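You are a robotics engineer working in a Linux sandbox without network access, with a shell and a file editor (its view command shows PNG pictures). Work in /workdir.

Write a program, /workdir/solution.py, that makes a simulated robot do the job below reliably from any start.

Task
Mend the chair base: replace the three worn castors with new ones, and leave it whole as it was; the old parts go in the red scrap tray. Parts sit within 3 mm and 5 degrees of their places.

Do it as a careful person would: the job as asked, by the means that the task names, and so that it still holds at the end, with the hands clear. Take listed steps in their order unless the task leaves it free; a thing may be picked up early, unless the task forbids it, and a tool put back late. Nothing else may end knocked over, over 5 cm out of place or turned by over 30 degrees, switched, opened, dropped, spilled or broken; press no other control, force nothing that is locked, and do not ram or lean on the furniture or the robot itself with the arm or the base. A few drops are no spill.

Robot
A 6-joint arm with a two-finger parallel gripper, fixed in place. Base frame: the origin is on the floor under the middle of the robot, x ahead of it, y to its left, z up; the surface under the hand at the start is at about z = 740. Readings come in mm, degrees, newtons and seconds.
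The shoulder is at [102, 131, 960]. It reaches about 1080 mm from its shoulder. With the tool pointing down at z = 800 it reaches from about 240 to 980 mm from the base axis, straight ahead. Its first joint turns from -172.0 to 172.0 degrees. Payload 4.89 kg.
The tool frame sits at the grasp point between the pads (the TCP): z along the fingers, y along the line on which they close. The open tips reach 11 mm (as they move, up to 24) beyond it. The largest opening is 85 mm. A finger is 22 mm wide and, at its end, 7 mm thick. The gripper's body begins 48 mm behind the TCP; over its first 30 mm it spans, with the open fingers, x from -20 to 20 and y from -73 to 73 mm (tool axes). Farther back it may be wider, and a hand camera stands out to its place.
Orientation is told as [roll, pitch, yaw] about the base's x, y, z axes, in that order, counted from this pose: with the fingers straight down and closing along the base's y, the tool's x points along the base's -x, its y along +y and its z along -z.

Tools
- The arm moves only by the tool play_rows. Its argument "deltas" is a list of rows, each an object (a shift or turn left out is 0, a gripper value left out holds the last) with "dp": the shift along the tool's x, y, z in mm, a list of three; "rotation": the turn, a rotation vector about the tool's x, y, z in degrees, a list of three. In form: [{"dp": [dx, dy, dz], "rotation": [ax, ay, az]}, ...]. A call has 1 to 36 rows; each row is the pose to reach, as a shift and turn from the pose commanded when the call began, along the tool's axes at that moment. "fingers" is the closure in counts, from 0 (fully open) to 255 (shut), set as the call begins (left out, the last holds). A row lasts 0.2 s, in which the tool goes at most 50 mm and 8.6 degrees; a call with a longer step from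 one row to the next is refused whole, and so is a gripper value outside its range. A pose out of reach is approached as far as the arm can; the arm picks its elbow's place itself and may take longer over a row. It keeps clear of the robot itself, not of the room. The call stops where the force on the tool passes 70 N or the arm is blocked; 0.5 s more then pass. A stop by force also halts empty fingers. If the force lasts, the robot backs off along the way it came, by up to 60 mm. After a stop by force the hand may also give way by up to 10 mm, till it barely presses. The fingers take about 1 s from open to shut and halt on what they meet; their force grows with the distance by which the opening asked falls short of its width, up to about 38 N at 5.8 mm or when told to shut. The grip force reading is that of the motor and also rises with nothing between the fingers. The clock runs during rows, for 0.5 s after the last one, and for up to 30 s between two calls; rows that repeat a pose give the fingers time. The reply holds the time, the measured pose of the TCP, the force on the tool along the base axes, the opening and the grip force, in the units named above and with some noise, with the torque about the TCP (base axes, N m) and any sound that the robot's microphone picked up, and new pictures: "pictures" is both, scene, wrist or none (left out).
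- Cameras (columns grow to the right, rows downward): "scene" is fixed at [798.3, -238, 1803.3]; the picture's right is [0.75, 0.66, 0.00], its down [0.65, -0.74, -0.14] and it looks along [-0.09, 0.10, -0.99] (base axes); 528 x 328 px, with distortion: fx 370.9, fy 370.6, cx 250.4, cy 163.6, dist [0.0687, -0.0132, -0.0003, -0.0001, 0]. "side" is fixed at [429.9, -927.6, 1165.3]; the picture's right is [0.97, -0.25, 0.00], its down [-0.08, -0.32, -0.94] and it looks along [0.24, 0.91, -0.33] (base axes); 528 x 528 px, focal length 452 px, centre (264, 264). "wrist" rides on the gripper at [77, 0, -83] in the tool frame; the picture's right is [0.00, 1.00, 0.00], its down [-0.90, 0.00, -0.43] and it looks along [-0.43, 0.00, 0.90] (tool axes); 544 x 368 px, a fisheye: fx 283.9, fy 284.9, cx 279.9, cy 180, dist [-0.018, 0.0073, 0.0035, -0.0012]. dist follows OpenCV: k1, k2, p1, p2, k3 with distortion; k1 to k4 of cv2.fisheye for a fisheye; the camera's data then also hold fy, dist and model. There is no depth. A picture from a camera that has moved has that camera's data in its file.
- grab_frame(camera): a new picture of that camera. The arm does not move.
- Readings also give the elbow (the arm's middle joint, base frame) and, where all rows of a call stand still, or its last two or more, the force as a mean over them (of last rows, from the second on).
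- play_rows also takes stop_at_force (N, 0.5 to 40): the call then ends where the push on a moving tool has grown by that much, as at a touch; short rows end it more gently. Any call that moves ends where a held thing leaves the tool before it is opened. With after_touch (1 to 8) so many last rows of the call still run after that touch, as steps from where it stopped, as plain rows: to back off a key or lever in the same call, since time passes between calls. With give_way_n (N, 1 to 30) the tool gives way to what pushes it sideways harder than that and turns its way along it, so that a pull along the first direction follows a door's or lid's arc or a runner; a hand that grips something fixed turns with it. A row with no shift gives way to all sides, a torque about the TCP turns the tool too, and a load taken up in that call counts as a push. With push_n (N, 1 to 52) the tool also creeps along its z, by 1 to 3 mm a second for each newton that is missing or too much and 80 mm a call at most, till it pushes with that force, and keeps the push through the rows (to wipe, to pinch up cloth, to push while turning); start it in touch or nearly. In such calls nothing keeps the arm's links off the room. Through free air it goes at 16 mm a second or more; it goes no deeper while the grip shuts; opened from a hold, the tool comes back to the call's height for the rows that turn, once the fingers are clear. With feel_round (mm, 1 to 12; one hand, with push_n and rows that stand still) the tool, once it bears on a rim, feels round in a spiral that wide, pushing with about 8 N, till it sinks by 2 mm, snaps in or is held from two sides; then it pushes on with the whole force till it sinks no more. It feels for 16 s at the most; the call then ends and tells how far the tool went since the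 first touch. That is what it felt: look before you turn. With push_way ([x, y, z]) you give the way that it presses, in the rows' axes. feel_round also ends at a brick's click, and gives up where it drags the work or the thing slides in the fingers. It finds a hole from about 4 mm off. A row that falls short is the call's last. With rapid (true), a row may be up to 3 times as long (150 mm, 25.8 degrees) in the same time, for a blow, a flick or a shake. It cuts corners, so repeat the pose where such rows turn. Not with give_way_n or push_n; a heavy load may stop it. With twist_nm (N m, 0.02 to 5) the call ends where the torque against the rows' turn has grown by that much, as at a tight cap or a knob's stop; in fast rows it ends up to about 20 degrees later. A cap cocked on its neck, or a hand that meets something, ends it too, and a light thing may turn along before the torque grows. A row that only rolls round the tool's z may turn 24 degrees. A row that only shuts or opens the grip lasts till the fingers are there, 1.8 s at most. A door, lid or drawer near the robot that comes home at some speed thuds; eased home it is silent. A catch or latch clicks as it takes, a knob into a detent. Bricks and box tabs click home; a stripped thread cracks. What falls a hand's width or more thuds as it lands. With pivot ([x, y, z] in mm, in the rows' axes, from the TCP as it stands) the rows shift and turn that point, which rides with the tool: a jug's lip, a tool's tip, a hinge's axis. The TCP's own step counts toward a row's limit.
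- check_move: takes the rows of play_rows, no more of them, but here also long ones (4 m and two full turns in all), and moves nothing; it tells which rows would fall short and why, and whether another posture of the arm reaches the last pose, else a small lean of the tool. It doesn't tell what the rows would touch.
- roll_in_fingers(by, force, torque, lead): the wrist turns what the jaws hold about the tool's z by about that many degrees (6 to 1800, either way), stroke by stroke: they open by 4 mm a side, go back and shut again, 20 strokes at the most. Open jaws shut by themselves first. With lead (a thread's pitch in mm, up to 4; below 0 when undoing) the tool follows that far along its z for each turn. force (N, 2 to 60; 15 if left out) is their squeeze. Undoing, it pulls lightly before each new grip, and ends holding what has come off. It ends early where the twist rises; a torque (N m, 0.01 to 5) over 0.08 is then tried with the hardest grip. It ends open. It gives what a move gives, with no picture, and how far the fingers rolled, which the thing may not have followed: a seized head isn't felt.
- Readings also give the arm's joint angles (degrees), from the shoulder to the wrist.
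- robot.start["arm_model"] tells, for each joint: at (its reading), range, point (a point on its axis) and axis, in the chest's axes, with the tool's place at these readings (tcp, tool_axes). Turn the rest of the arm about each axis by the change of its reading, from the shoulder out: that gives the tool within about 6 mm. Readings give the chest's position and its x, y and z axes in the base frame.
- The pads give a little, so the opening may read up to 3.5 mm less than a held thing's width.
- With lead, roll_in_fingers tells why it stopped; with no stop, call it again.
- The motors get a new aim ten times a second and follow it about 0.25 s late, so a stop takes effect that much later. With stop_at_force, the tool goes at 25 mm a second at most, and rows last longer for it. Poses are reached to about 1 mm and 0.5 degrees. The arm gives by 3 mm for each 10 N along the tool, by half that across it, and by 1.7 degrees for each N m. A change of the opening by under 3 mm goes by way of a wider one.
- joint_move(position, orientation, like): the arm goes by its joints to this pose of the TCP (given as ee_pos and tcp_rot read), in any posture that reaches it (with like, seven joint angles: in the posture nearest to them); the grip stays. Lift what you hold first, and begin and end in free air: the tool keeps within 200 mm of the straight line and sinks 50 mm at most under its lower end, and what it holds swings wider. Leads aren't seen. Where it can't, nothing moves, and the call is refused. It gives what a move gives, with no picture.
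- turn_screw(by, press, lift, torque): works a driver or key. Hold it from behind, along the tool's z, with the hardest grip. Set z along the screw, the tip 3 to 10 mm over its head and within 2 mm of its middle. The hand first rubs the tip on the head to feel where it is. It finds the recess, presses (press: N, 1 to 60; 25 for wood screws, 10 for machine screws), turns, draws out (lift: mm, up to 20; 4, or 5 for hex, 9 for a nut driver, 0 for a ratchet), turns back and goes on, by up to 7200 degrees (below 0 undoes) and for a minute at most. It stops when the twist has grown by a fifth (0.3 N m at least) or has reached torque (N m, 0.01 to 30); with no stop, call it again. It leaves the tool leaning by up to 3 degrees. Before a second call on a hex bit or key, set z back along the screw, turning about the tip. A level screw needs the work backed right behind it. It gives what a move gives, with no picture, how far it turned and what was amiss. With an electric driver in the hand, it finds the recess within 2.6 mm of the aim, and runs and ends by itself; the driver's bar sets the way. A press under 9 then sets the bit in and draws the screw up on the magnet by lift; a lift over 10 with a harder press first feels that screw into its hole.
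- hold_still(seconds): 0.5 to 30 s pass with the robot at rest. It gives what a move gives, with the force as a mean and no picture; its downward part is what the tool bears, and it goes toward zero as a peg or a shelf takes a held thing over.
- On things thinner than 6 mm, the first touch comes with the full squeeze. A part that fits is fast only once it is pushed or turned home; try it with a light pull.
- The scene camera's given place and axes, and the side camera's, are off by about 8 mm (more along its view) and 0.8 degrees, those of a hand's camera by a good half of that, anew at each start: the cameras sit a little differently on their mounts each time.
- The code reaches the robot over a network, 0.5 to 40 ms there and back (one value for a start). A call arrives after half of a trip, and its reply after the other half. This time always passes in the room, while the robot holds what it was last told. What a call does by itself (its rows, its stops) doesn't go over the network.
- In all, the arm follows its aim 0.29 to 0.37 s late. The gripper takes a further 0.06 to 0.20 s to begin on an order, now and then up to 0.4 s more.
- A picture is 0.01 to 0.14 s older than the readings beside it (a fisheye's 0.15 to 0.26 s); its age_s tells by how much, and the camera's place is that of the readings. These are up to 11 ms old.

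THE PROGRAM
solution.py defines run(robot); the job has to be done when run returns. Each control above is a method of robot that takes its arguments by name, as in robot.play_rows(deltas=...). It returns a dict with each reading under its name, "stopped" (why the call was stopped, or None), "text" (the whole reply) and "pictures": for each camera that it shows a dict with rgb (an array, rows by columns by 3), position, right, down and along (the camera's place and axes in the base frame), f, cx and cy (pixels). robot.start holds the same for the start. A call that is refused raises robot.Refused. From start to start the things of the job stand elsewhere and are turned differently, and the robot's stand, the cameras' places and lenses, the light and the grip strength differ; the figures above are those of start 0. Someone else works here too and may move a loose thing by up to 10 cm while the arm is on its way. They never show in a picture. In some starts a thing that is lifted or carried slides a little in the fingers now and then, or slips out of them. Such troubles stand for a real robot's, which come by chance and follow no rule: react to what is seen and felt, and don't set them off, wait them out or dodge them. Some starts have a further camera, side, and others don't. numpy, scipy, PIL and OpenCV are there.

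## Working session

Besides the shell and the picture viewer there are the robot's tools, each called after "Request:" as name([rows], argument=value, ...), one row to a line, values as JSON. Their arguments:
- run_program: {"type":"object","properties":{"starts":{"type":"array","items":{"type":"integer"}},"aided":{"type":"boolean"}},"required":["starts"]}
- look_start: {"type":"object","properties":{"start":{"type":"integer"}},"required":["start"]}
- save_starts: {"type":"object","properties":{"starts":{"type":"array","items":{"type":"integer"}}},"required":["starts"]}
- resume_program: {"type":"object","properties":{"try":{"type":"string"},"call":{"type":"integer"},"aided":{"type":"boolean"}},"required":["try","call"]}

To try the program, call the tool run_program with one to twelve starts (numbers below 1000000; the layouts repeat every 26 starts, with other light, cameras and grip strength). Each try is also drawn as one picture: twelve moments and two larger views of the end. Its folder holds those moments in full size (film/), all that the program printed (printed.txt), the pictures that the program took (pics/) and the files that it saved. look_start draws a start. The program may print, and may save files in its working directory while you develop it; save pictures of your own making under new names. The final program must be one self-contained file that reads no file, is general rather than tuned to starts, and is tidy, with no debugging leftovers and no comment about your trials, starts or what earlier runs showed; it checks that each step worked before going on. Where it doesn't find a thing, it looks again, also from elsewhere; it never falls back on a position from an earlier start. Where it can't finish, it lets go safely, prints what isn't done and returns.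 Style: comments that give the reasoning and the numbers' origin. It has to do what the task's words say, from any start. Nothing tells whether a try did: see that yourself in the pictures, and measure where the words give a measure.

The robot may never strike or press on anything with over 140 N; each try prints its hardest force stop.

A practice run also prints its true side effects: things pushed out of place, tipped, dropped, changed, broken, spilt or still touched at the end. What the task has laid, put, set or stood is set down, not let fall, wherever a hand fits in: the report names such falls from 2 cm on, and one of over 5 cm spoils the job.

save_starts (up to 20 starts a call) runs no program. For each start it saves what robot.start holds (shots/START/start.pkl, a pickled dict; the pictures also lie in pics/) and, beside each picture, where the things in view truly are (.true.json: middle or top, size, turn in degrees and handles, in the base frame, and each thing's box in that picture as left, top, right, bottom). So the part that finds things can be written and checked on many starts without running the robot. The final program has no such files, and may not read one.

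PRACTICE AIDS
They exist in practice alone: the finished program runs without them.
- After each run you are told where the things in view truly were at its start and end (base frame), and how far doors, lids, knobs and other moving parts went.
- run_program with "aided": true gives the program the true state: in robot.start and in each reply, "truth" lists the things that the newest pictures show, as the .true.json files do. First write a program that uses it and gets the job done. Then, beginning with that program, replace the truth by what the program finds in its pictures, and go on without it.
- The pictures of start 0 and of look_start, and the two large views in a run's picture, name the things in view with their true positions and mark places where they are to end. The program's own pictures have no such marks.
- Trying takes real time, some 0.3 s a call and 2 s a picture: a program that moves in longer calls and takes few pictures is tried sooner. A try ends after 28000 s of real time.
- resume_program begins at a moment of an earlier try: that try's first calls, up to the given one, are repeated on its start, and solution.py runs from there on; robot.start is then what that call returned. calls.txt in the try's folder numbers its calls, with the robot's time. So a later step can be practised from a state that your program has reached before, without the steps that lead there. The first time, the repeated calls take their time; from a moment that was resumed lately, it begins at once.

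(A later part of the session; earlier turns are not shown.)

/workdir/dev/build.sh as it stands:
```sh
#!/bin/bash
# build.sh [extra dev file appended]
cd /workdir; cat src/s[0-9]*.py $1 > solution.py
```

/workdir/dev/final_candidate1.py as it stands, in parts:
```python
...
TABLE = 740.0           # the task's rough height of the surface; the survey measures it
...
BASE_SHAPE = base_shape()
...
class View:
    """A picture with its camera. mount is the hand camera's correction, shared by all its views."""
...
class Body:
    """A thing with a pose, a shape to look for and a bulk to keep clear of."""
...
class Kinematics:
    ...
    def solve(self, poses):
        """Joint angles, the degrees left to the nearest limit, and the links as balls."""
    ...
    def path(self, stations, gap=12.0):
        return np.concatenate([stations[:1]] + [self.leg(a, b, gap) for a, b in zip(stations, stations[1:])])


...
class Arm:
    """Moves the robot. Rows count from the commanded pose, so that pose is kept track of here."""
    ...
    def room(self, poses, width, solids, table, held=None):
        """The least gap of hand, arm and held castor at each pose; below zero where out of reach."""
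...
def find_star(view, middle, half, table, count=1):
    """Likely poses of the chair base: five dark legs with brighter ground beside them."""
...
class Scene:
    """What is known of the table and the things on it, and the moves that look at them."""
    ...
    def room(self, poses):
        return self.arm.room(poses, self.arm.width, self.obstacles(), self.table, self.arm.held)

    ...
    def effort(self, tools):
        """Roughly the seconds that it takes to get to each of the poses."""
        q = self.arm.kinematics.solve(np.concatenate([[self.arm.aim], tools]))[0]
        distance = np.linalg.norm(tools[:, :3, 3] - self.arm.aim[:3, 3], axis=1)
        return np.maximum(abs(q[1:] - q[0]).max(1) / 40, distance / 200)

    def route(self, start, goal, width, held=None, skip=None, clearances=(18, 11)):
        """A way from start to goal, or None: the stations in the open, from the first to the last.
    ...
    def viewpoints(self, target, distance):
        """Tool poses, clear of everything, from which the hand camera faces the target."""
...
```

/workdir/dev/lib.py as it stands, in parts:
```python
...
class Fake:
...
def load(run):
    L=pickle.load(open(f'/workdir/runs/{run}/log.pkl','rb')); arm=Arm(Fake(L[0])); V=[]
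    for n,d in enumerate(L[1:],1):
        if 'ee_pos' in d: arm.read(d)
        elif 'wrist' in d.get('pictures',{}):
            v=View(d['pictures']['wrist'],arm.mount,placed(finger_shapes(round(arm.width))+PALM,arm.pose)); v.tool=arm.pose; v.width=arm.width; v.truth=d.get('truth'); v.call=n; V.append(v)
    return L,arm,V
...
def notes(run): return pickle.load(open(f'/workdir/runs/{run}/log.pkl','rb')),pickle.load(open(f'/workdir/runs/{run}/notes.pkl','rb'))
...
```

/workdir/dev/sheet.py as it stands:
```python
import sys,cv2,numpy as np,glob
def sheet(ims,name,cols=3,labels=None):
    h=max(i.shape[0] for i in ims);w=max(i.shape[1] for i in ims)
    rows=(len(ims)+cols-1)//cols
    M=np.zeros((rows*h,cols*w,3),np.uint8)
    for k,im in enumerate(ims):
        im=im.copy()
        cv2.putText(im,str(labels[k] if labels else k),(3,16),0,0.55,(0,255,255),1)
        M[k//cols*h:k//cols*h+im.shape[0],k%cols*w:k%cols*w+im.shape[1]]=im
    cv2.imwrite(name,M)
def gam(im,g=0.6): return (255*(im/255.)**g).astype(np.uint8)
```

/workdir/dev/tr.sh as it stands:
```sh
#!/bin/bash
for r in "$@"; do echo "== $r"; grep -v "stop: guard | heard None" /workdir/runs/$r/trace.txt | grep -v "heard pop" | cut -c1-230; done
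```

View /workdir/runs/023_start217/film.png

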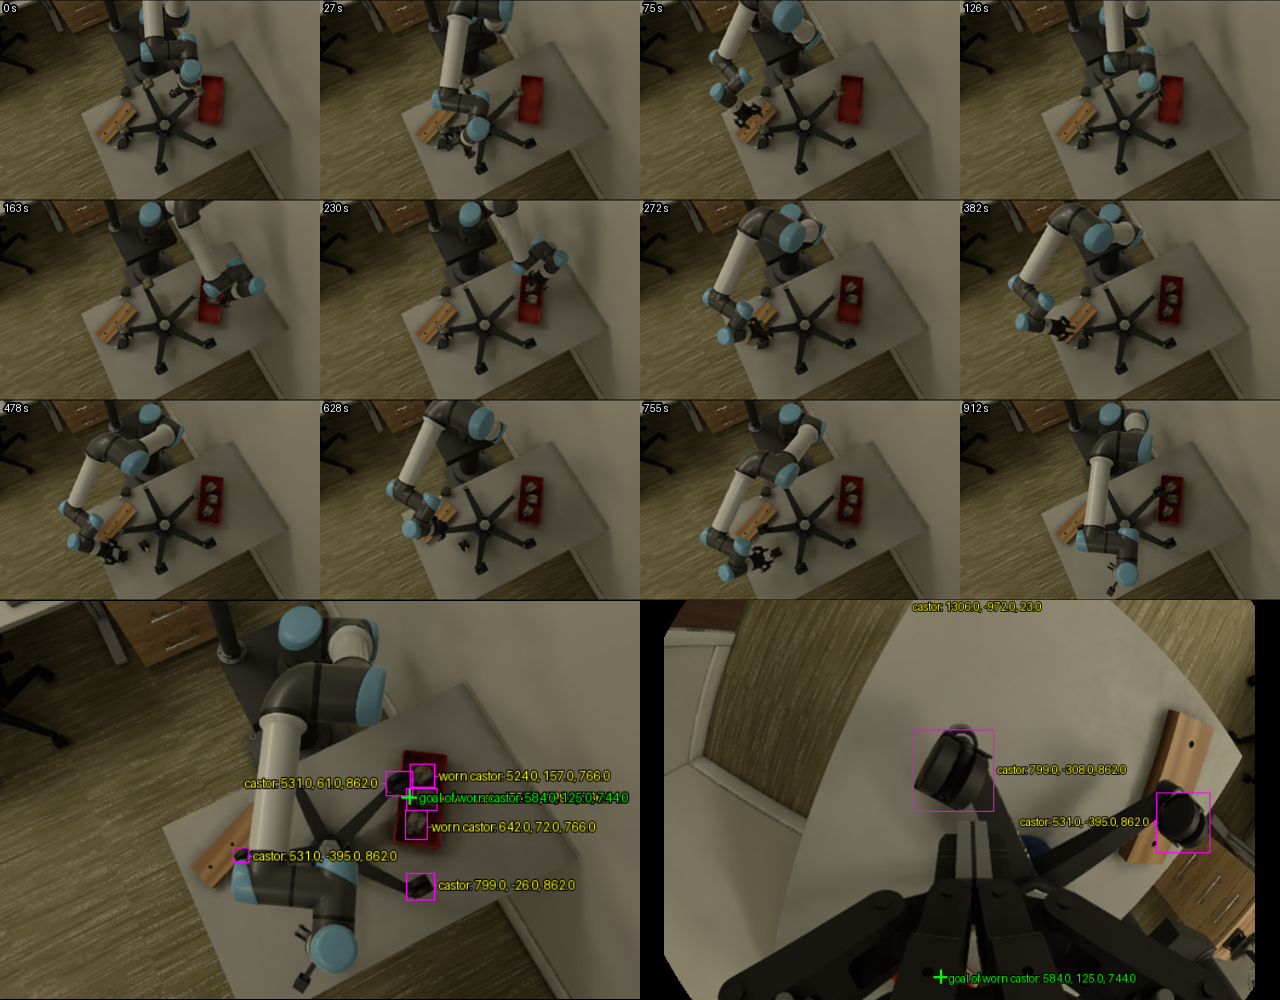

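```bash
cd /workdir && head -c 1500 runs/023_start217/calls.txt; echo; grep -n -i "slip\|left the\|thud\|stop" runs/023_start217/calls.txt | cut -c1-250 | head -30; cat dev/sl.py
```

```text
1 0.1 s grab_frame
2 4.9 s play_rows
3 4.9 s grab_frame
4 12.9 s play_rows
5 12.9 s grab_frame
6 16.3 s play_rows
7 16.3 s grab_frame
8 20.4 s play_rows
9 20.4 s grab_frame
10 23.8 s play_rows
11 23.8 s grab_frame
12 27.1 s play_rows
13 27.1 s grab_frame
14 36.2 s play_rows
15 36.2 s grab_frame
16 39.4 s play_rows
17 39.4 s grab_frame
18 43.8 s play_rows
19 43.9 s grab_frame
20 74.5 s play_rows
21 74.5 s grab_frame
22 79.8 s play_rows
23 79.8 s grab_frame
24 86.6 s play_rows
25 86.6 s grab_frame
26 118.7 s play_rows
27 123.7 s play_rows
28 125.8 s play_rows
29 129.8 s play_rows
30 131.8 s play_rows
31 133.7 s play_rows
32 136.0 s play_rows
33 139.3 s play_rows
34 142.7 s play_rows
35 142.7 s grab_frame
36 144.8 s play_rows
37 147.9 s play_rows
38 147.9 s grab_frame
39 152.7 s play_rows
40 155.8 s play_rows
41 157.5 s play_rows
42 159.4 s play_rows
43 163.3 s play_rows
44 166.2 s play_rows
45 168.1 s play_rows
46 168.1 s grab_frame
47 171.1 s play_rows
48 171.1 s grab_frame
49 190.8 s play_rows
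50 194.7 s play_rows
51 196.6 s play_rows
52 198.4 s play_rows
53 202.3 s play_rows
54 204.2 s play_rows
55 206.2 s play_rows
56 208.4 s play_rows
57 211.7 s play_rows
58 216.0 s play_rows
59 216.0 s grab_frame
60 218.0 s play_rows
61 220.9 s play_rows
62 222.8 s play_rows
63 222.8 s grab_frame
64 226.8 s play_rows
65 229.9 s play_rows
66 231.9 s play_rows
67 234.0 s play_rows
68 237.9 s play_rows
69 240.8 s play_rows
70 242.7 s play_rows
71 242.7 s grab_frame
72 245.7 s play_rows
73 24
from lib import *
import glob
def cs(L,a,b):
    out=[]
    for d in L[a:b]:
        for t in d.get('truth') or []:
            if 'castor' in t['name'] and 'rack' not in t['name'] and 'centre' in t: out.append(t)
    return out
for r in sorted(glob.glob('/workdir/runs/0[12]*')):
    try: tr=open(r+'/trace.txt').read()
    except: continue
    if 'held thing left' not in tr: continue
    L=pickle.load(open(r+'/log.pkl','rb'))
    for n,d in enumerate(L):
        if 'held thing left' in str(d.get('stopped')):
            k=next(k for k in range(n,0,-1) if L[k]['asked'][1].get('fingers')==255)
            before=cs(L,0,k+1); before=[t for t in before if np.linalg.norm(np.subtract(t['centre'],L[k]['ee_pos']))>45]
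            new={tuple(t['centre']):t['tilt'] for t in cs(L,n+2,n+12) if min(np.linalg.norm(np.subtract(t['centre'],b['centre'])) for b in before)>6}
            t0=min(cs(L,k,k+1),key=lambda t:np.linalg.norm(np.subtract(t['centre'],L[k]['ee_pos'])))
            print(r[-12:],'tilt',t0['tilt'],'h %.0f'%(d['ee_pos'][2]-775),[('%.0f'%np.linalg.norm(np.subtract(c,d['ee_pos'])[:2]),c[2],t) for c,t in new.items()][:2])
```

```bash
cd /workdir && export OMP_NUM_THREADS=1 OPENBLAS_NUM_THREADS=1 && dev/build.sh dev/wrap.py && cd dev && timeout 500 python3 sl.py
```

```text
s/012_start1 tilt 146 h 67 [('152', 763.0, 90)]
s/015_start1 tilt 146 h 114 [('88', 778.0, 142)]
/015_start12 tilt 8 h 219 [('152', 773.0, 117)]
s/015_start4 tilt 0 h 148 [('99', 769.0, 88)]
s/015_start4 tilt 42 h 124 [('924', 24.0, 71)]
/016_start16 tilt 42 h 205 [('323', 763.0, 90)]
/016_start20 tilt 89 h 64 [('28', 763.0, 90)]
/016_start22 tilt 0 h 150 [('60', 773.0, 88)]
/016_start24 tilt 71 h 72 [('43', 762.0, 43)]
/016_start24 tilt 90 h 44 [('30', 763.0, 90)]
/016_start24 tilt 90 h 44 [('14', 763.0, 90)]
/017_start56 tilt 42 h 87 [('24', 762.0, 43)]
/018_start69 tilt 71 h 122 [('74', 764.0, 71)]
/018_start73 tilt 18 h 187 [('141', 778.0, 142)]
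020_start109 tilt 146 h 86 [('125', 763.0, 90)]
020_start109 tilt 146 h 84 [('1082', 23.0, 90)]
020_start109 tilt 90 h 149 [('147', 763.0, 90)]
020_start109 tilt 90 h 145 [('45', 763.0, 90)]
020_start115 tilt 42 h 142 [('197', 763.0, 90)]
021_start120 tilt 121 h 101 [('68', 778.0, 142)]
021_start122 tilt 71 h 172 [('110', 763.0, 90)]
021_start136 tilt 90 h 110 [('9', 763.0, 90)]
```

Request:
run_program(starts=[217,220,224,228,229,230], aided=true)

```text
start 217: the program ran to its end; ended at 890 s after 264 calls; force stops 0; side effects: none; picture: runs/024_start217/film.png
truly, at the start (base frame, mm): castor middle [327.0, -303.0, 763.0], turned -136.0 degrees; castor middle [561.0, -389.0, 773.0], turned -171.0 degrees; castor middle [799.0, -308.0, 862.0], turned -90.0 degrees; castor middle [799.0, -26.0, 862.0], turned -90.0 degrees; castor middle [582.0, -451.0, 763.0], turned -24.0 degrees; worn castor middle [365.0, -167.0, 862.0], turned -90.0 degrees; worn castor middle [531.0, -395.0, 862.0], turned -90.0 degrees; worn castor middle [531.0, 61.0, 862.0], turned -90.0 degrees; scrap tray top [584.0, 125.0, 744.0], turned -35.0 degrees; red scrap tray middle [584.0, 125.0, 765.0], turned -35.0 degrees
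truly, at the end (base frame, mm): castor middle [531.0, 61.0, 862.0], turned -90.0 degrees; castor middle [531.0, -395.0, 862.0], turned -91.0 degrees; castor middle [799.0, -308.0, 862.0], turned -90.0 degrees; castor middle [799.0, -26.0, 862.0], turned -90.0 degrees; castor middle [365.0, -167.0, 862.0], turned -90.0 degrees; worn castor middle [496.0, 161.0, 766.0], turned -170.0 degrees; worn castor middle [636.0, 98.0, 766.0], turned -125.0 degrees; worn castor middle [559.0, 171.0, 777.0], turned -58.0 degrees; scrap tray top [586.0, 128.0, 744.0], turned -35.0 degrees; castor rack middle [458.0, -423.0, 754.0], turned 21.0 degrees
Looking again: a castor slipped out of the fingers.
Done: the base has five sound castors, and the three worn ones lie in the scrap tray.

start 220: the program ran to its end; ended at 639 s after 229 calls; force stops 0; side effects: none; picture: runs/024_start220/film.png
truly, at the start (base frame, mm): castor middle [434.0, -288.0, 763.0], turned 171.0 degrees; castor middle [736.0, -289.0, 762.0], turned 3.0 degrees; castor middle [899.0, -208.0, 862.0], turned -90.0 degrees; castor middle [899.0, 74.0, 862.0], turned -90.0 degrees; castor middle [524.0, -332.0, 781.0], turned -161.0 degrees; worn castor middle [465.0, -67.0, 862.0], turned -90.0 degrees; worn castor middle [631.0, -295.0, 862.0], turned -90.0 degrees; worn castor middle [631.0, 161.0, 862.0], turned -90.0 degrees; scrap tray top [553.0, 163.0, 744.0], turned -77.0 degrees; red scrap tray middle [553.0, 163.0, 765.0], turned -77.0 degrees
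truly, at the end (base frame, mm): castor middle [465.0, -67.0, 862.0], turned -90.0 degrees; castor middle [631.0, -295.0, 862.0], turned -90.0 degrees; castor middle [899.0, -208.0, 862.0], turned -90.0 degrees; castor middle [899.0, 74.0, 862.0], turned -90.0 degrees; castor middle [631.0, 161.0, 862.0], turned -90.0 degrees; worn castor middle [538.0, 246.0, 766.0], turned -167.0 degrees; worn castor middle [538.0, 171.0, 766.0], turned 126.0 degrees; worn castor middle [571.0, 79.0, 766.0], turned -167.0 degrees; scrap tray top [553.0, 163.0, 744.0], turned -77.0 degrees; castor rack middle [548.0, -218.0, 754.0], turned 8.0 degrees
Done: the base has five sound castors, and the three worn ones lie in the scrap tray.

start 224: the program ran to its end; ended at 598 s after 200 calls; force stops 0; side effects: none; picture: runs/024_start224/film.png
truly, at the start (base frame, mm): castor middle [601.0, -441.0, 762.0], turned 164.0 degrees; castor middle [631.0, -245.0, 773.0], turned 82.0 degrees; castor middle [799.0, -258.0, 862.0], turned -90.0 degrees; castor middle [799.0, 24.0, 862.0], turned -90.0 degrees; castor middle [409.0, -335.0, 781.0], turned 2.0 degrees; worn castor middle [365.0, -117.0, 862.0], turned -90.0 degrees; worn castor middle [531.0, -345.0, 862.0], turned -90.0 degrees; worn castor middle [531.0, 111.0, 862.0], turned -90.0 degrees; scrap tray top [613.0, 73.0, 744.0], turned -2.0 degrees; red scrap tray middle [613.0, 73.0, 765.0], turned -2.0 degrees
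truly, at the end (base frame, mm): castor middle [365.0, -117.0, 862.0], turned -91.0 degrees; castor middle [530.0, 111.0, 862.0], turned -89.0 degrees; castor middle [799.0, -258.0, 862.0], turned -90.0 degrees; castor middle [799.0, 24.0, 862.0], turned -90.0 degrees; castor middle [531.0, -345.0, 862.0], turned -90.0 degrees; worn castor middle [655.0, 46.0, 766.0], turned -137.0 degrees; worn castor middle [576.0, 82.0, 766.0], turned 178.0 degrees; worn castor middle [698.0, 92.0, 766.0], turned 133.0 degrees; scrap tray top [613.0, 73.0, 744.0], turned -2.0 degrees; castor rack middle [373.0, -291.0, 754.0], turned 1.0 degrees
Done: the base has five sound castors, and the three worn ones lie in the scrap tray.

start 228: the program ran to its end; ended at 787 s after 249 calls; force stops 0; side effects: none; picture: runs/024_start228/film.png
truly, at the start (base frame, mm): castor middle [396.0, 291.0, 762.0], turned 153.0 degrees; castor middle [603.0, 63.0, 763.0], turned 22.0 degrees; castor middle [748.0, 383.0, 862.0], turned -45.0 degrees; castor middle [548.0, 582.0, 862.0], turned -45.0 degrees; castor middle [614.0, -67.0, 764.0], turned -120.0 degrees; worn castor middle [341.0, 175.0, 862.0], turned -45.0 degrees; worn castor middle [619.0, 131.0, 862.0], turned -45.0 degrees; worn castor middle [297.0, 454.0, 862.0], turned -45.0 degrees; scrap tray top [206.0, 441.0, 744.0], turned 0.0 degrees; castor rack middle [497.0, 54.0, 754.0], turned 42.0 degrees
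truly, at the end (base frame, mm): castor middle [297.0, 454.0, 862.0], turned -45.0 degrees; castor middle [620.0, 131.0, 862.0], turned -45.0 degrees; castor middle [748.0, 383.0, 862.0], turned -45.0 degrees; castor middle [548.0, 582.0, 862.0], turned -45.0 degrees; castor middle [341.0, 175.0, 862.0], turned -45.0 degrees; worn castor middle [202.0, 452.0, 766.0], turned -67.0 degrees; worn castor middle [131.0, 427.0, 766.0], turned -22.0 degrees; worn castor middle [275.0, 432.0, 766.0], turned 0.0 degrees; scrap tray top [206.0, 441.0, 744.0], turned 0.0 degrees; red scrap tray middle [206.0, 441.0, 765.0], turned 0.0 degrees
Looking again: a castor slipped out of the fingers.
Done: the base has five sound castors, and the three worn ones lie in the scrap tray.

start 229: the program ran to its end; ended at 760 s after 221 calls; force stops 0; side effects: none; picture: runs/024_start229/film.png
truly, at the start (base frame, mm): castor middle [274.0, -677.0, 762.0], turned 11.0 degrees; castor middle [302.0, -798.0, 762.0], turned -135.0 degrees; castor middle [418.0, -783.0, 862.0], turned -135.0 degrees; castor middle [617.0, -584.0, 862.0], turned -135.0 degrees; castor middle [60.0, -613.0, 784.0], turned -67.0 degrees; worn castor middle [211.0, -376.0, 862.0], turned -135.0 degrees; worn castor middle [166.0, -655.0, 862.0], turned -135.0 degrees; worn castor middle [489.0, -332.0, 862.0], turned -135.0 degrees; scrap tray top [499.0, -290.0, 744.0], turned -58.0 degrees; castor rack middle [55.0, -575.0, 754.0], turned -45.0 degrees
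truly, at the end (base frame, mm): castor middle [211.0, -376.0, 862.0], turned -135.0 degrees; castor middle [489.0, -332.0, 862.0], turned -135.0 degrees; castor middle [418.0, -783.0, 862.0], turned -135.0 degrees; castor middle [617.0, -584.0, 862.0], turned -135.0 degrees; castor middle [166.0, -655.0, 862.0], turned -135.0 degrees; worn castor middle [530.0, -354.0, 766.0], turned 167.0 degrees; worn castor middle [457.0, -238.0, 766.0], turned -103.0 degrees; worn castor middle [504.0, -289.0, 766.0], turned -148.0 degrees; castor rack middle [55.0, -575.0, 754.0], turned -45.0 degrees
Looking again: there is no free way.
Looking again: there is no free way.
Looking again: there is no free way.
Looking again: there is no free way.
Looking again: there is no free way.
Looking again: there is no free way.
Done: the base has five sound castors, and the three worn ones lie in the scrap tray.

start 230: the program ran to its end; ended at 1038 s after 345 calls; force stops 0; side effects: none; picture: runs/024_start230/film.png
truly, at the start (base frame, mm): castor middle [693.0, -322.0, 773.0], turned 77.0 degrees; castor middle [617.0, -458.0, 762.0], turned -73.0 degrees; castor middle [799.0, -308.0, 862.0], turned -90.0 degrees; castor middle [799.0, -26.0, 862.0], turned -90.0 degrees; castor middle [487.0, -309.0, 762.0], turned 163.0 degrees; worn castor middle [365.0, -167.0, 862.0], turned -90.0 degrees; worn castor middle [531.0, -395.0, 862.0], turned -90.0 degrees; worn castor middle [531.0, 61.0, 862.0], turned -90.0 degrees; scrap tray top [586.0, 35.0, 744.0], turned -173.0 degrees; red scrap tray middle [586.0, 35.0, 765.0], turned -173.0 degrees
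truly, at the end (base frame, mm): castor middle [365.0, -167.0, 862.0], turned -90.0 degrees; castor middle [531.0, -395.0, 862.0], turned -89.0 degrees; castor middle [799.0, -308.0, 862.0], turned -90.0 degrees; castor middle [799.0, -26.0, 862.0], turned -90.0 degrees; castor middle [531.0, 61.0, 862.0], turned -91.0 degrees; worn castor middle [668.0, 45.0, 766.0], turned -173.0 degrees; worn castor middle [511.0, 13.0, 766.0], turned 30.0 degrees; worn castor middle [573.0, 45.0, 766.0], turned 165.0 degrees; castor rack middle [400.0, -410.0, 754.0], turned 0.0 degrees
Looking again: a castor slipped out of the fingers.
Looking again: the fingers closed to 61 mm, not to 54 mm.
Looking again: the fingers closed to 61 mm, not to 54 mm.
Looking again: a castor slipped out of the fingers.
Looking again: a castor slipped out of the fingers.
Done: the base has five sound castors, and the three worn ones lie in the scrap tray.
```

```bash
cd /workdir && dev/tr.sh 024_start229 | cut -c1-200 | grep -v "^\[[0-9]* [0-9]*s\]     " | head -90
```

```text
== 024_start229
[1 23s] take_stock TROUBLE there is no free way
[2 68s] take_stock TROUBLE there is no free way
[3 159s] take_stock TROUBLE there is no free way
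[4 233s] take_stock TROUBLE there is no free way
[5 280s] take_stock TROUBLE there is no free way
[6 340s] take_stock TROUBLE there is no free way
[26 503s] stock: base [ 367.9 -558.6  740.8] mount [1.2 2.6 0.5] tray [ 499.5 -290.5  740.8] top [ -128.5 -1076.2] [1027.6   79.9] rack [  56.5 -573.9  740.8] bare 456
[26 546s] plan [ 489.3 -332.3  880. ] c0.4 r0.1 g0.0 w46/66 lean 20>22 out1 tilt>42
[34 585s] taken worn c0.4 g0.0 w 45.9 lean 20
[41 606s] in hand: shift [-0.5  0.5  0.5] turn [-0.1  0.9  0.1] tip [ 0.3  0.7 -0.1] [ 503.2 -287.6  816. ] yaw -148.1 tilt 43.4 lean 0.3 | true d=[0.2 0.4 1. ] yaw -148.0 tilt 43
[46 621s] let go [ 503.8 -288.4  767.4] yaw -147.7 tilt 42.5 lean -0.2
[51 634s] measured 2 [ 503.9 -288.4  767.2] yaw -147.4 tilt 41.4 lean -0.3 | true d=[-0.1  0.6  1.2] yaw -148.0 tilt 42
[51 653s] plan [ 211.2 -376.   880.2] c0.3 r0.1 g0.0 w46/66 lean 20>22 out1 tilt>42
[59 675s] taken worn c0.3 g0.0 w 45.8 lean 20
[64 692s] in hand: shift [0.4 0.4 0.7] turn [ 0.2  0.4 -0.2] tip [0.7 0.  0.4] [ 547.2 -357.1  813.6] yaw 167.3 tilt 42.6 lean 0.3 | true d=[ 0.2 -0.1  0.6] yaw 168.0 tilt 42
[69 707s] let go [ 530.4 -353.7  766.9] yaw 167.2 tilt 42.2 lean -0.1
[74 717s] measured 2 [ 530.3 -353.8  767.7] yaw 167.6 tilt 42.3 lean -0.4 | true d=[0.3 0.2 1.7] yaw 167.0 tilt 42
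[74 738s] plan [ 166.9 -654.6  880. ] c0.3 r0.1 g0.0 w46/66 lean 20>22 out1 tilt>42
[82 760s] taken worn c0.3 g0.0 w 46.2 lean 20
[87 778s] in hand: shift [ 1.9  0.6 -0.1] turn [0.1 0.5 0.4] tip [ 2.3  0.7 -0.4] [ 456.  -238.5  816.7] yaw -103.5 tilt 42.5 lean 0.2 | true d=[-1.  -0.5  0.7] yaw -103.0 tilt 42
[92 792s] let go [ 456.5 -237.9  766.9] yaw -102.9 tilt 42.3 lean -0.0
[97 808s] measured 2 [ 456.7 -237.5  767.9] yaw -103.9 tilt 41.8 lean 0.9 | true d=[-0.3  0.5  1.9] yaw -103.0 tilt 42
[97 813s] plan [ 262.9 -679.1  774.4] c3.0 r1.4 g1.2 w54/74 lean 32>32 out1 tilt>42
[97 814s] plan [ 310.2 -789.9  776.1] c0.3 r0.1 g0.0 w46/66 lean 11>30 out1 tilt>0
[97 816s] plan [  58.1 -608.1  800.6] c0.3 r0.1 g0.1 w46/66 lean 12>30 out1 tilt>0
[101 837s] measured 2 [  60.  -612.9  784.1] yaw -66.8 tilt 17.6 lean 0.1 | true d=[0.  0.1 0.1] yaw -67.0 tilt 18
[101 838s] plan [  58.  -608.2  800.3] c0.3 r0.1 g0.1 w46/66 lean 12>30 out1 tilt>0
[106 859s] confirmed [  59.6 -613.   784.1] yaw -67.5 tilt 17.5 lean 0.4 | true d=[-0.4 -0.   0.1] yaw -67.0 tilt 18
[111 876s] taken new c0.3 g0.1 w 45.8 lean 13
[115 911s] in hand: shift [0.  0.2 0.2] turn [0.1 0.8 0.1] tip [ 0.6  0.2 -0.5] [ 166.9 -655.1  913.9] yaw -135.2 tilt 0.6 lean -0.1 | true d=[-1.1 -0.1  0.9] yaw -135.0 tilt 0
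[120 936s]    stop: None | heard snap at [163.6, -658.0, 886.1] F [-1.4, 5.7, 10.7] w 45.8
[127 948s] stays True [-1.4 -0.3 -5.8]
[129 955s] let go [ 165.9 -655.2  862.9] yaw -134.7 tilt 0.2 lean 0.0
[129 960s] plan [ 262.9 -679.1  774.4] c3.1 r1.4 g1.2 w54/74 lean 32>32 out1 tilt>42
[129 961s] plan [ 310.2 -789.9  776.1] c0.3 r0.1 g0.0 w46/66 lean 11>30 out1 tilt>0
[133 981s] measured 2 [ 302.6 -797.8  761.8] yaw -134.7 tilt 42.3 lean -0.3 | true d=[ 0.6  0.2 -0.2] yaw -135.0 tilt 42
[133 982s] plan [ 310.8 -789.7  774.4] c0.5 r0.1 g0.1 w46/66 lean 2>40 out1 tilt>0
[137 992s] confirmed [ 302.4 -797.7  762.3] yaw -135.5 tilt 41.5 lean 0.1 | true d=[0.4 0.3 0.3] yaw -135.0 tilt 42
[142 1007s] taken new c0.5 g0.1 w 46.1 lean 2
[144 1020s] in hand: shift [ 0.4  0.2 -0.7] turn [-0.1  1.5  0.3] tip [ 1.2  0.5 -2. ] [ 488.6 -333.9  913.2] yaw -135.6 tilt 1.3 lean -0.2 | true d=[-0.4  0.1  1.2] yaw -135.0 tilt 1
[149 1040s]    stop: guard | heard snap at [486.5, -335.0, 884.7] F [0.1, -0.9, 0.4] w 46.1
[151 1043s] stays True [-0.5 -0.3 -4. ]
[153 1047s] let go [ 489.1 -332.1  862.8] yaw -135.1 tilt 0.3 lean -0.3
[157 1057s] measured 2 [ 274.3 -677.   762.7] yaw 11.1 tilt 42.1 lean -0.5 | true d=[0.3 0.  0.7] yaw 11.0 tilt 42
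[157 1059s] plan [ 263.  -679.   775.3] c2.9 r1.3 g1.2 w54/74 lean 32>32 out2 tilt>42
[161 1071s] confirmed [ 274.8 -677.3  763.2] yaw 9.5 tilt 42.2 lean 0.9 | true d=[ 0.8 -0.3  1.2] yaw 11.0 tilt 42
[166 1083s] taken new c2.9 g1.2 w 54.2 lean 31
[170 1098s] in hand: shift [-1.7  0.2  0.9] turn [-0.3  1.5  0.4] tip [-1.1  0.2  1.2] [ 254.3 -728.6  811.5] yaw 118.7 tilt 42.2 lean 1.5 | true d=[0.3 0.4 0.5] yaw 119.0 tilt 42
[175 1111s] let go [ 253.  -729.1  762.7] yaw 120.4 tilt 42.2 lean 0.1
[180 1121s] measured 2 [ 253.5 -729.   762.8] yaw 120.5 tilt 42.0 lean -0.3 | true d=[0.5 1.  0.8] yaw 120.0 tilt 42
[180 1122s] plan [ 259.2 -738.8  775.4] c0.3 r0.1 g0.0 w46/66 lean 22>20 out1 tilt>0
[184 1130s] confirmed [ 253.7 -729.2  762.9] yaw 120.8 tilt 42.0 lean -0.6 | true d=[0.7 0.8 0.9] yaw 120.0 tilt 42
[189 1139s] taken new c0.3 g0.0 w 45.9 lean 22
[191 1151s] in hand: shift [-1.1  0.4  0.2] turn [-0.  -0.1 -0. ] tip [-1.1  0.4  0.3] [ 210.7 -375.6  914.1] yaw -135.1 tilt 0.2 lean 0.1 | true d=[-0.3  0.4  1.1] yaw -135.0 tilt 0
[196 1170s]    stop: None | heard snap at [210.3, -376.9, 879.6] F [-1.9, 3.2, 11.4] w 45.9
[205 1183s] stays True [-4.1  2.8 -5.5]
[207 1189s] let go [ 210.7 -375.8  862.7] yaw -135.2 tilt 0.3 lean -0.2
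[221 1232s] stock: base [ 367.9 -558.6  740.8] mount [1.2 2.6 0.5] tray [ 499.7 -291.4  740.8] top [ -128.5 -1076.2] [1027.6   79.9] rack [  56.2 -574.7  740.8] bare 379
[221 1232s] end, robot time 759.7 pictures 50
```

```bash
cd /workdir && dev/tr.sh 024_start230 | cut -c1-190 | grep -v "in hand\|confirmed\|stays\|let go" | sed -n 14,80p; cat dev/lib.py
```

```text
[77 536s] taken worn c2.4 g0.3 w 46.0 lean 10
[92 596s] measured 2 [511.6  13.3 767.5] yaw 29.5 tilt 42.3 lean 0.8 | true d=[0.6 0.3 1.5] yaw 30.0 tilt 42
[92 597s] plan [ 497.6 -312.9  775. ] c0.4 r0.0 g0.0 w46/66 lean 3>40 out3 tilt>0
[92 602s] plan [ 697.2 -307.7  765.3] c4.1 r1.6 g1.2 w11/31 lean 28>19 out3 tilt>71
[92 603s] plan [ 614.1 -447.7  774.7] c0.3 r0.1 g0.0 w46/66 lean 10>30 out1 tilt>0
[98 633s] measured 2 [ 486.6 -309.2  762.2] yaw 161.9 tilt 42.4 lean 0.4 | true d=[-0.4 -0.2  0.2] yaw 163.0 tilt 42
[98 634s] plan [ 497.6 -312.6  774.8] c0.4 r0.0 g0.0 w46/66 lean 2>40 out3 tilt>0
[107 657s] taken new c0.4 g0.0 w 46.0 lean 2
[115 690s]    stop: None | heard snap at [531.0, 61.0, 877.8] F [-1.6, 2.9, 9.8] w 46.0
[121 705s] plan [ 697.2 -307.7  765.3] c4.1 r1.6 g1.2 w11/31 lean 28>19 out3 tilt>71
[121 707s] plan [ 614.1 -447.7  774.7] c0.3 r0.1 g0.0 w46/66 lean 10>30 out1 tilt>0
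[126 723s] measured 2 [ 616.5 -458.1  762.4] yaw -73.4 tilt 41.8 lean 0.3 | true d=[-0.5 -0.1  0.4] yaw -73.0 tilt 42
[126 725s] plan [ 613.2 -447.2  775.1] c0.3 r0.0 g0.0 w46/66 lean 2>40 out1 tilt>0
[135 741s] taken new c0.3 g0.0 w 46.2 lean 2
[143 770s]    FEEL ['mean force: [-0.78, 0.36, 5.88]', 'the tool went since the first touch: [-0.7, -1.3, -22.7]', 'heard: snap', 'stopped in row 5: it sank and bears again, or is held from 
[143 770s]    stop: stopped in row 5: it sank and bears again, or is held from two sides; the commanded pose is now the measured one | heard snap at [530.7, -395.4, 879.7] F [0.3, -0.1, 1.2]
[151 786s] measured 2 [ 693.1 -321.9  773.1] yaw 77.9 tilt 119.0 lean 0.7 | true d=[0.1 0.1 0.1] yaw 77.0 tilt 117
[151 793s] plan [ 696.6 -307.4  764.9] c3.6 r1.5 g1.2 w11/31 lean 29>19 out3 tilt>71
[160 815s] taken new c3.6 g1.2 w 10.8 lean 29
[163 826s]    stop: stopped in row 20: the held thing left the tool; the commanded pose is now the measured one | heard None at [691.0, -408.5, 830.6] F [0.3, -0.1, 0.0] w 0.1
[163 826s] deliver TROUBLE a castor slipped out of the fingers
[181 903s] stock: base [ 604.9 -184.9  740.7] mount [ 0.7 -0.6 -4. ] tray [584.8  35.5 740.7] top [ 300.9 -598.6] [942.5 429.2] rack [ 399.7 -409.6  740.7] bare 400
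[181 903s]     worn [573.   45.2 767.2] yaw 164.3 tilt 42.5 lean 0.8
[181 903s]     worn [667.4  44.7 767.8] yaw -173.3 tilt 41.8 lean 0.6
[181 903s]     worn [510.7  12.9 768.4] yaw 29.9 tilt 42.2 lean -0.6
[181 903s]     new [ 534.5 -407.5  763.6] yaw 105.8 tilt 90.1 lean 89.8
[181 903s]     seated ['N1.3/0.3', 'N0.6/0.2', 'N1.3/1.3', 'N1.1/0.1']
[185 927s] measured 2 [ 534.2 -407.4  763.1] yaw 105.5 tilt 89.2 lean 88.9 | true d=[-0.8  0.6  0.1] yaw 106.0 tilt 90
[185 933s] plan [ 550.6 -402.9  763.3] c5.3 r1.7 g1.2 w54/74 lean 45>45 out3 tilt>90
[198 971s] take TROUBLE the fingers closed to 61 mm, not to 54 mm
[208 1013s] stock: base [ 604.9 -184.9  740.7] mount [ 0.7 -0.6 -4. ] tray [584.7  35.3 740.7] top [ 300.9 -598.6] [942.5 429.2] rack [ 400.  -409.9  740.7] bare 442
[208 1013s]     worn [572.9  44.5 767.5] yaw 163.5 tilt 42.9 lean 1.7
[208 1013s]     worn [667.6  44.6 767.5] yaw -174.2 tilt 41.4 lean 1.1
[208 1013s]     worn [510.5  12.7 769.9] yaw 30.1 tilt 42.9 lean -1.0
[208 1013s]     new [ 534.8 -407.6  764.3] yaw 105.0 tilt 90.5 lean 88.5
[208 1013s]     seated ['N1.4/0.1', 'N0.4/0.4', 'N1.2/1.6', 'N1.8/0.1']
[212 1028s] measured 2 [ 534.3 -407.6  763.1] yaw 105.4 tilt 89.6 lean 89.6 | true d=[-0.7  0.4  0.1] yaw 106.0 tilt 90
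[212 1033s] plan [ 550.7 -403.1  763.2] c5.9 r2.4 g1.2 w54/74 lean 45>45 out3 tilt>90
[223 1096s] take TROUBLE the fingers closed to 61 mm, not to 54 mm
[235 1131s] stock: base [ 604.9 -184.9  740.7] mount [ 0.7 -0.6 -4. ] tray [584.8  35.3 740.7] top [ 300.9 -598.6] [942.5 429.2] rack [ 399.7 -409.8  740.7] bare 441
[235 1131s]     worn [572.8  44.8 766.6] yaw 164.0 tilt 44.1 lean 1.2
[235 1131s]     worn [667.8  45.  767.6] yaw -173.5 tilt 40.9 lean 1.0
[235 1131s]     worn [510.4  12.7 769.1] yaw 29.8 tilt 42.4 lean -0.3
[235 1131s]     new [ 534.7 -407.   765. ] yaw 104.8 tilt 90.7 lean 88.2
[235 1131s]     seated ['N1.3/0.0', 'N0.7/0.1', 'N1.1/1.3', 'N1.2/0.2']
[241 1150s] measured 2 [ 534.2 -407.1  762.9] yaw 106.0 tilt 89.9 lean 89.6 | true d=[-0.8 -0.1 -0.1] yaw 105.0 tilt 90
[241 1155s] plan [ 550.6 -402.4  762.9] c6.7 r3.1 g1.2 w54/74 lean 45>45 out3 tilt>90
[251 1220s] taken new c6.7 g1.2 w 58.8 lean 45
[253 1237s]    stop: stopped in row 36: the held thing left the tool; the commanded pose is now the measured one | heard None at [652.9, -388.5, 860.1] F [0.0, -0.2, -0.7] w 0.1
[253 1237s] deliver TROUBLE a castor slipped out of the fingers
[265 1282s] stock: base [ 604.9 -184.9  740.7] mount [ 0.7 -0.6 -4. ] tray [585.1  35.4 740.7] top [ 300.9 -598.6] [942.5 429.2] rack [ 399.7 -409.8  740.7] bare 402
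[265 1282s]     worn [573.3  44.9 767.3] yaw 164.6 tilt 43.5 lean 0.7
[265 1282s]     worn [667.8  44.6 768. ] yaw -173.2 tilt 41.1 lean 0.5
[265 1282s]     worn [511.   12.6 768.3] yaw 29.3 tilt 42.4 lean -0.5
[265 1282s]     new [ 736.3 -361.3  761.5] yaw -123.6 tilt 86.3 lean -86.3
[265 1282s]     seated ['N1.1/0.3', 'N0.7/0.2', 'N1.1/1.2', 'N1.8/0.3']
[269 1303s] measured 2 [ 736.2 -360.1  762.7] yaw -126.4 tilt 89.0 lean -89.0 | true d=[ 0.2 -0.1 -0.3] yaw -126.0 tilt 90
[269 1307s] plan [ 749.9 -370.2  762.9] c3.5 r1.3 g1.2 w54/74 lean 29>60 out1 tilt>42
[280 1339s] taken new c3.5 g1.2 w 54.6 lean 30
[282 1348s]    stop: stopped in row 17: the held thing left the tool; the commanded pose is now the measured one | heard thud at [688.6, -418.2, 868.5] F [0.7, -0.6, 0.6] w 0.0
[282 1348s] deliver TROUBLE a castor slipped out of the fingers
[301 1404s] stock: base [ 604.9 -184.9  740.7] mount [ 0.7 -0.6 -4. ] tray [585.   35.3 740.7] top [ 300.9 -598.6] [942.5 429.2] rack [ 399.8 -410.   740.7] bare 405
[301 1404s]     worn [573.2  44.8 767.7] yaw 164.6 tilt 42.8 lean 0.8
[301 1404s]     worn [667.6  44.5 768.1] yaw -173.3 tilt 41.4 lean 0.6
[301 1404s]     worn [511.1  12.7 768.4] yaw 29.2 tilt 43.1 lean -0.7
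[301 1404s]     new [ 634.5 -260.4  770.8] yaw 94.0 tilt 92.9 lean 0.3
[301 1404s]     seated ['N1.0/0.4', 'N0.5/0.2', 'N1.2/1.1', 'N1.4/0.1']
import glob as _g, sys, pickle, time, json
sys.path.insert(0,'/workdir/dev')
for _f in sorted(_g.glob('/workdir/src/s[0-9]*.py')): exec(compile(open(_f).read(),_f,'exec'))
from sheet import sheet,gam
np.set_printoptions(precision=2,suppress=True,linewidth=160)
def tcp(d): return pose(d['ee_pos'],Rotation.from_euler('xyz',d['tcp_rot'],degrees=True).as_matrix()@Arm.DOWN)
def draw(v,solids,others=(),s=2,im=None,reach=2):
    if im is None: im=cv2.resize(gam(np.asarray(v.lens['rgb'])[:,:,::-1]),None,fx=s,fy=s,interpolation=cv2.INTER_CUBIC)
    p,n,t=outline(v,solids,others)
    if len(p):
        off,cl=edges(v,p,n,t,reach)
        for q,o,c in zip(v.pixels(p),off,cl): cv2.circle(im,(int((q[0]+.5)*s),int((q[1]+.5)*s)),1 if s>1.5 else 0,(0,255,0) if abs(o)<1 and c>.15 else (0,0,255),-1)
    return im
class Fake:
    class Refused(Exception): pass
    def __init__(s,start): s.start=start
def shot(i): return pickle.load(open(f'/workdir/shots/{i}/start.pkl','rb'))
def load(run):
    L=pickle.load(open(f'/workdir/runs/{run}/log.pkl','rb')); arm=Arm(Fake(L[0])); V=[]
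    for n,d in enumerate(L[1:],1):
        if 'ee_pos' in d: arm.read(d)
        elif 'wrist' in d.get('pictures',{}):
            v=View(d['pictures']['wrist'],arm.mount,placed(finger_shapes(round(arm.width))+PALM,arm.pose)); v.tool=arm.pose; v.width=arm.width; v.truth=d.get('truth'); v.call=n; V.append(v)
    return L,arm,V
def tell(T):
    R=T[:3,:3]; return '%s yaw %.0f tilt %.1f lean %.0f'%((T[:3,3]-16.5*R[:,2]).round(1),bearing(R[:,0]),np.degrees(np.arccos(R[2,2])),np.degrees(np.arcsin(R[2,1])))
def latest(start): return sorted(_g.glob(f'/workdir/runs/*_start{start}'))[-1].split('/')[-1]
def notes(run): return pickle.load(open(f'/workdir/runs/{run}/log.pkl','rb')),pickle.load(open(f'/workdir/runs/{run}/notes.pkl','rb'))
def restore(L,st):
    arm=Arm(Fake(L[0])); sc=Scene(arm); arm.mount[0]=st['mount']; arm.held=st['held']; arm.pose=st['tool']; arm.aim=st['aim']; arm.width=st['width']
    sc.base=Body(st['base'],BASE_SHAPE); sc.tray=None if st['tray'] is None else Body(st['tray'],TRAY_SHAPE,TRAY_BULK); sc.rack=None if st['rack'] is None else Body(st['rack'],RACK_SHAPE)
    sc.castors=[Body(T,WORN_SHAPE if w else NEW_SHAPE,CASTOR_BULK) for T,w in st['castors']]; sc.seats=st['seats']; sc.bare=st['bare']; sc.worn_count=3; sc.mishaps=st.get('mishaps',[])
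    if st.get('top') is not None: sc.top=Solid(st['top'])
    if st.get('held') is not None: sc.taken=Body(st['tool']@st['held'],WORN_SHAPE if st.get('taken') else NEW_SHAPE,CASTOR_BULK)
    return sc
def view_at(L,n,sc,held=None):
    d=next(d for d in L[n::-1] if 'ee_pos' in d); T=tcp(d)
    v=View(L[n]['pictures']['wrist'],sc.arm.mount,placed(finger_shapes(round(d['grip_width']))+PALM+([] if held is None else placed(CASTOR_BULK,held)),T)); v.tool=T; v.width=d['grip_width']; v.truth=L[n].get('truth'); v.call=n
    v.white=table_colour(v,sc.base); return v
def views_between(L,a,b,sc,held=None): return [view_at(L,n,sc,held) for n in range(a+1,b+1) if 'wrist' in (L[n].get('pictures') or {})]
```

```bash
cd /workdir/dev && export OMP_NUM_THREADS=1 OPENBLAS_NUM_THREADS=1 && cat > r1.py <<'EOF'
from lib import *
L,N=notes('024_start229')
arm=Arm(Fake(L[0])); sc=Scene(arm)
print(L[0]['ee_pos'],L[0]['tcp_rot'],L[0]['joint angles'],arm.kinematics.base)
print(arm.kinematics.solve(arm.aim[None])[:2])
for n in range(1,10):
    d=L[n]
    if 'pictures' in d and 'scene' in (d['pictures'] or {}):
        v=View(d['pictures']['scene'])
        print(n,[(round(s,2),T[:3,3]) for s,T in find_star(v,(0,0),1200,TABLE,2)])
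    else: print(n,d['asked'][0],d.get('ee_pos'),d.get('tcp_rot'))
v=View(L[1]['pictures']['scene'])
T=find_star(v,(0,0),1200,TABLE,2)[0][1]
sc.base=Body(T,BASE_SHAPE)
tools,cameras=sc.viewpoints(T[:3,3],460)
m=-3 * cameras[:, 2, 2] - 0.03 * sc.effort(tools)
print(len(tools), sc.room([arm.aim]))
for k in np.argsort(-m)[:8]:
    t=time.time(); w=sc.route(arm.aim,tools[k],arm.width,None,clearances=(18,11,6))
    p=arm.kinematics.path([arm.aim,tools[k]]); q,sp,_=arm.kinematics.solve(p)
    print(tools[k][:3,3],arm.kinematics.solve(tools[k][None])[:2],w is not None,round(time.time()-t,1),'min spare',sp.min(),q[sp.argmin()],sc.room(p).min())
EOF
python3 r1.py
```

```text
[-134.9, -764.2, 1010.7] [0.0, 0.0, 0.0] [-114.1, 42.2, 0.0, 51.0, 93.2, 90.0, -114.1] [ 60.1  -0.1 960. ]
(array([[-114.1 ,   42.25,   50.94,   93.19,   90.  , -114.1 ]]), array([36.94]))
1 [(np.float32(0.41), array([ 348., -552.,  740.])), (np.float32(0.15), array([ 414., -630.,  740.]))]
2 [(np.float32(0.41), array([ 348., -552.,  740.])), (np.float32(0.15), array([ 414., -630.,  740.]))]
3 [(np.float32(0.41), array([ 348., -552.,  740.])), (np.float32(0.15), array([ 414., -630.,  740.]))]
4 [(np.float32(0.41), array([ 348., -552.,  740.])), (np.float32(0.15), array([ 414., -630.,  740.]))]
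5 [(np.float32(0.41), array([ 348., -552.,  740.])), (np.float32(0.15), array([ 414., -630.,  740.]))]
6 [(np.float32(0.41), array([ 348., -552.,  740.])), (np.float32(0.15), array([ 414., -630.,  740.]))]
7 [(np.float32(0.41), array([ 348., -552.,  740.])), (np.float32(0.15), array([ 414., -630.,  740.]))]
8 play_rows [-134.7, -764.3, 1153.9] [0.0, 0.0, 0.0]
9 play_rows [373.6, -593.3, 1095.9] [0.1, 17.5, -60.0]
233 [-4.37]
[ 372.11 -593.38 1097.23] (array([[-72.44,  35.5 ,  46.94,  65.31,  93.67, -11.89]]), array([32.94])) False 3.6 min spare 32.944232738644054 [-72.44  35.5   46.94  65.31  93.67 -11.89] -6.843079394661629
[ 347.81 -413.28 1072.66] (array([[ -63.89,   -9.08,  121.97,  142.66,  103.72, -157.56]]), array([17.44])) False 3.7 min spare 17.440483431209998 [ -63.89   -9.08  121.97  142.66  103.72 -157.56] -28.195600008292885
[ 347.81 -504.11 1097.23] (array([[ -71.24,    3.01,   99.5 ,  119.13,   95.59, -162.07]]), array([12.93])) False 2.8 min spare 12.92999164990266 [ -71.24    3.01   99.5   119.13   95.59 -162.07] -23.36790556583601
[ 389.57 -575.78 1097.23] (array([[-67.95,  32.31,  52.84,  71.16, 100.63, -36.66]]), array([38.84])) False 3.6 min spare 36.94357098839766 [-114.1    42.25   50.94   93.19   90.   -114.1 ] -7.250168030809533
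[ 371.78 -510.43 1097.23] (array([[ -65.76,    9.04,   91.21,  110.66,  104.16, -127.07]]), array([43.84])) False 4.0 min spare 36.94357098839766 [-114.1    42.25   50.94   93.19   90.   -114.1 ] -20.88840654868929
[ 395.89 -551.81 1097.23] (array([[-64.73,  25.42,  64.92,  82.63, 105.77, -63.67]]), array([42.23])) False 4.5 min spare 36.94357098839766 [-114.1    42.25   50.94   93.19   90.   -114.1 ] -12.368623565077996
[ 389.38 -527.89 1097.23] (array([[-63.69,  17.05,  78.83,  97.  , 107.48, -93.87]]), array([40.52])) False 4.6 min spare 36.94357098839766 [-114.1    42.25   50.94   93.19   90.   -114.1 ] -17.244317425378654
[ 486.72 -551.81 1072.66] (array([[-54.59,  42.77,  41.44,  63.9 , 115.95, -49.87]]), array([27.44])) False 3.4 min spare 27.43957109513849 [-54.59  42.77  41.44  63.9  115.95 -49.87] -7.569606049473833
```

```bash
cd /workdir/dev && export OMP_NUM_THREADS=1 OPENBLAS_NUM_THREADS=1 && cat > r2.py <<'EOF'
from lib import *
import glob,os,re
S={}
for p in glob.glob('/workdir/shots/*/start.pkl'): S[int(p.split('/')[-2])]=pickle.load(open(p,'rb'))
for p in glob.glob('/workdir/runs/0[12]*/log.pkl'):
    k=int(p.split('start')[-1].split('/')[0])
    if k not in S:
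        try: d=pickle.load(open(p,'rb'))[0]
        except Exception as e: continue
        if d.get('t',1)==0: S[k]=d
pickle.dump(S,open('starts.pkl','wb'))
for l in range(26):
    out=[]
    for k in sorted(S):
        if k%26==l:
            arm=Arm(Fake(S[k])); sc=Scene(arm)
            out.append('%d:(%.0f,%.0f,%.0f) q%.0f r%.0f'%(k,*S[k]['ee_pos'],S[k]['joint angles'][0],sc.room([arm.aim])[0]))
    print(l,' '.join(out[:5]))
EOF
python3 r2.py
```

```text
0 0:(560,-19,1047) q-18 r30 52:(434,-402,1078) q-61 r30 104:(552,-99,1078) q-27 r30
1 1:(420,-308,1132) q-57 r30 53:(589,244,1066) q11 r30 105:(598,78,1140) q-6 r30
2 2:(204,-414,1057) q-89 r30 54:(414,-257,1064) q-54 r30 106:(547,-123,1092) q-30 r30
3 3:(480,-307,1036) q-51 r30 55:(560,6,1107) q-15 r30 107:(541,146,1100) q1 r30
4 4:(623,-163,1114) q-29 r30 56:(536,163,1062) q3 r30 82:(490,-314,1038) q-51 r30 108:(503,-247,1132) q-44 r30
5 5:(569,258,1136) q13 r30 57:(325,-393,1083) q-72 r30 109:(519,125,1044) q-1 r30
6 6:(536,163,1063) q3 r30 58:(526,195,1099) q7 r30 110:(522,-379,1123) q-52 r30 136:(460,348,1050) q26 r30
7 7:(541,-177,1066) q-35 r30 59:(344,289,1052) q26 r30 111:(545,129,1118) q-1 r30
8 8:(462,-83,1054) q-31 r30 60:(550,-110,1127) q-28 r30 112:(544,157,1090) q3 r30
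9 9:(601,-225,1067) q-36 r30 61:(560,12,1040) q-14 r30 113:(529,-29,1124) q-20 r30 217:(527,-54,1041) q-23 r30
10 10:(541,-224,1068) q-40 r30 114:(595,-58,1096) q-21 r30
11 11:(492,-206,1132) q-42 r30 63:(559,-40,1115) q-20 r30 115:(555,-78,1116) q-24 r30
12 12:(524,-234,1054) q-42 r30 64:(519,-358,1100) q-51 r30 116:(560,2,1058) q-15 r30 220:(517,58,1132) q-10 r30
13 13:(522,-190,1069) q-38 r30 65:(451,-360,1105) q-57 r30 117:(479,267,1041) q17 r30
14 14:(512,182,1115) q6 r30 66:(555,192,1034) q7 r30 118:(451,-261,1092) q-50 r30
15 15:(392,-310,1122) q-60 r30 67:(569,104,1077) q-3 r30 119:(436,-260,1039) q-52 r30
16 16:(535,298,1040) q18 r30 68:(408,212,1112) q12 r30 120:(497,207,1132) q9 r30 224:(567,-96,1119) q-26 r30
17 17:(316,-511,1045) q-77 r30 69:(380,-448,1123) q-68 r30 121:(275,-420,1057) q-79 r30
18 18:(488,-193,1060) q-41 r30 70:(551,102,1042) q-4 r30 122:(553,92,1037) q-5 r30
19 19:(569,-281,1071) q-42 r30 71:(291,-345,1099) q-75 r30 123:(375,-400,1080) q-67 r30
20 20:(211,382,1096) q49 r21 72:(299,467,1109) q48 r30 124:(552,-96,1104) q-26 r30 228:(560,29,1123) q-12 r30
21 21:(518,-216,1080) q-40 r30 73:(437,-213,1060) q-48 r30 125:(-37,-559,1047) q-114 r-31 229:(-135,-764,1011) q-114 r-4
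22 22:(370,-300,1033) q-62 r30 74:(442,132,1130) q-0 r30 126:(552,95,1074) q-5 r30 230:(529,69,1135) q-8 r30
23 23:(369,-285,1077) q-61 r30
24 24:(547,-297,1105) q-45 r30 76:(460,230,1034) q13 r30
25 25:(497,177,1093) q6 r30
```

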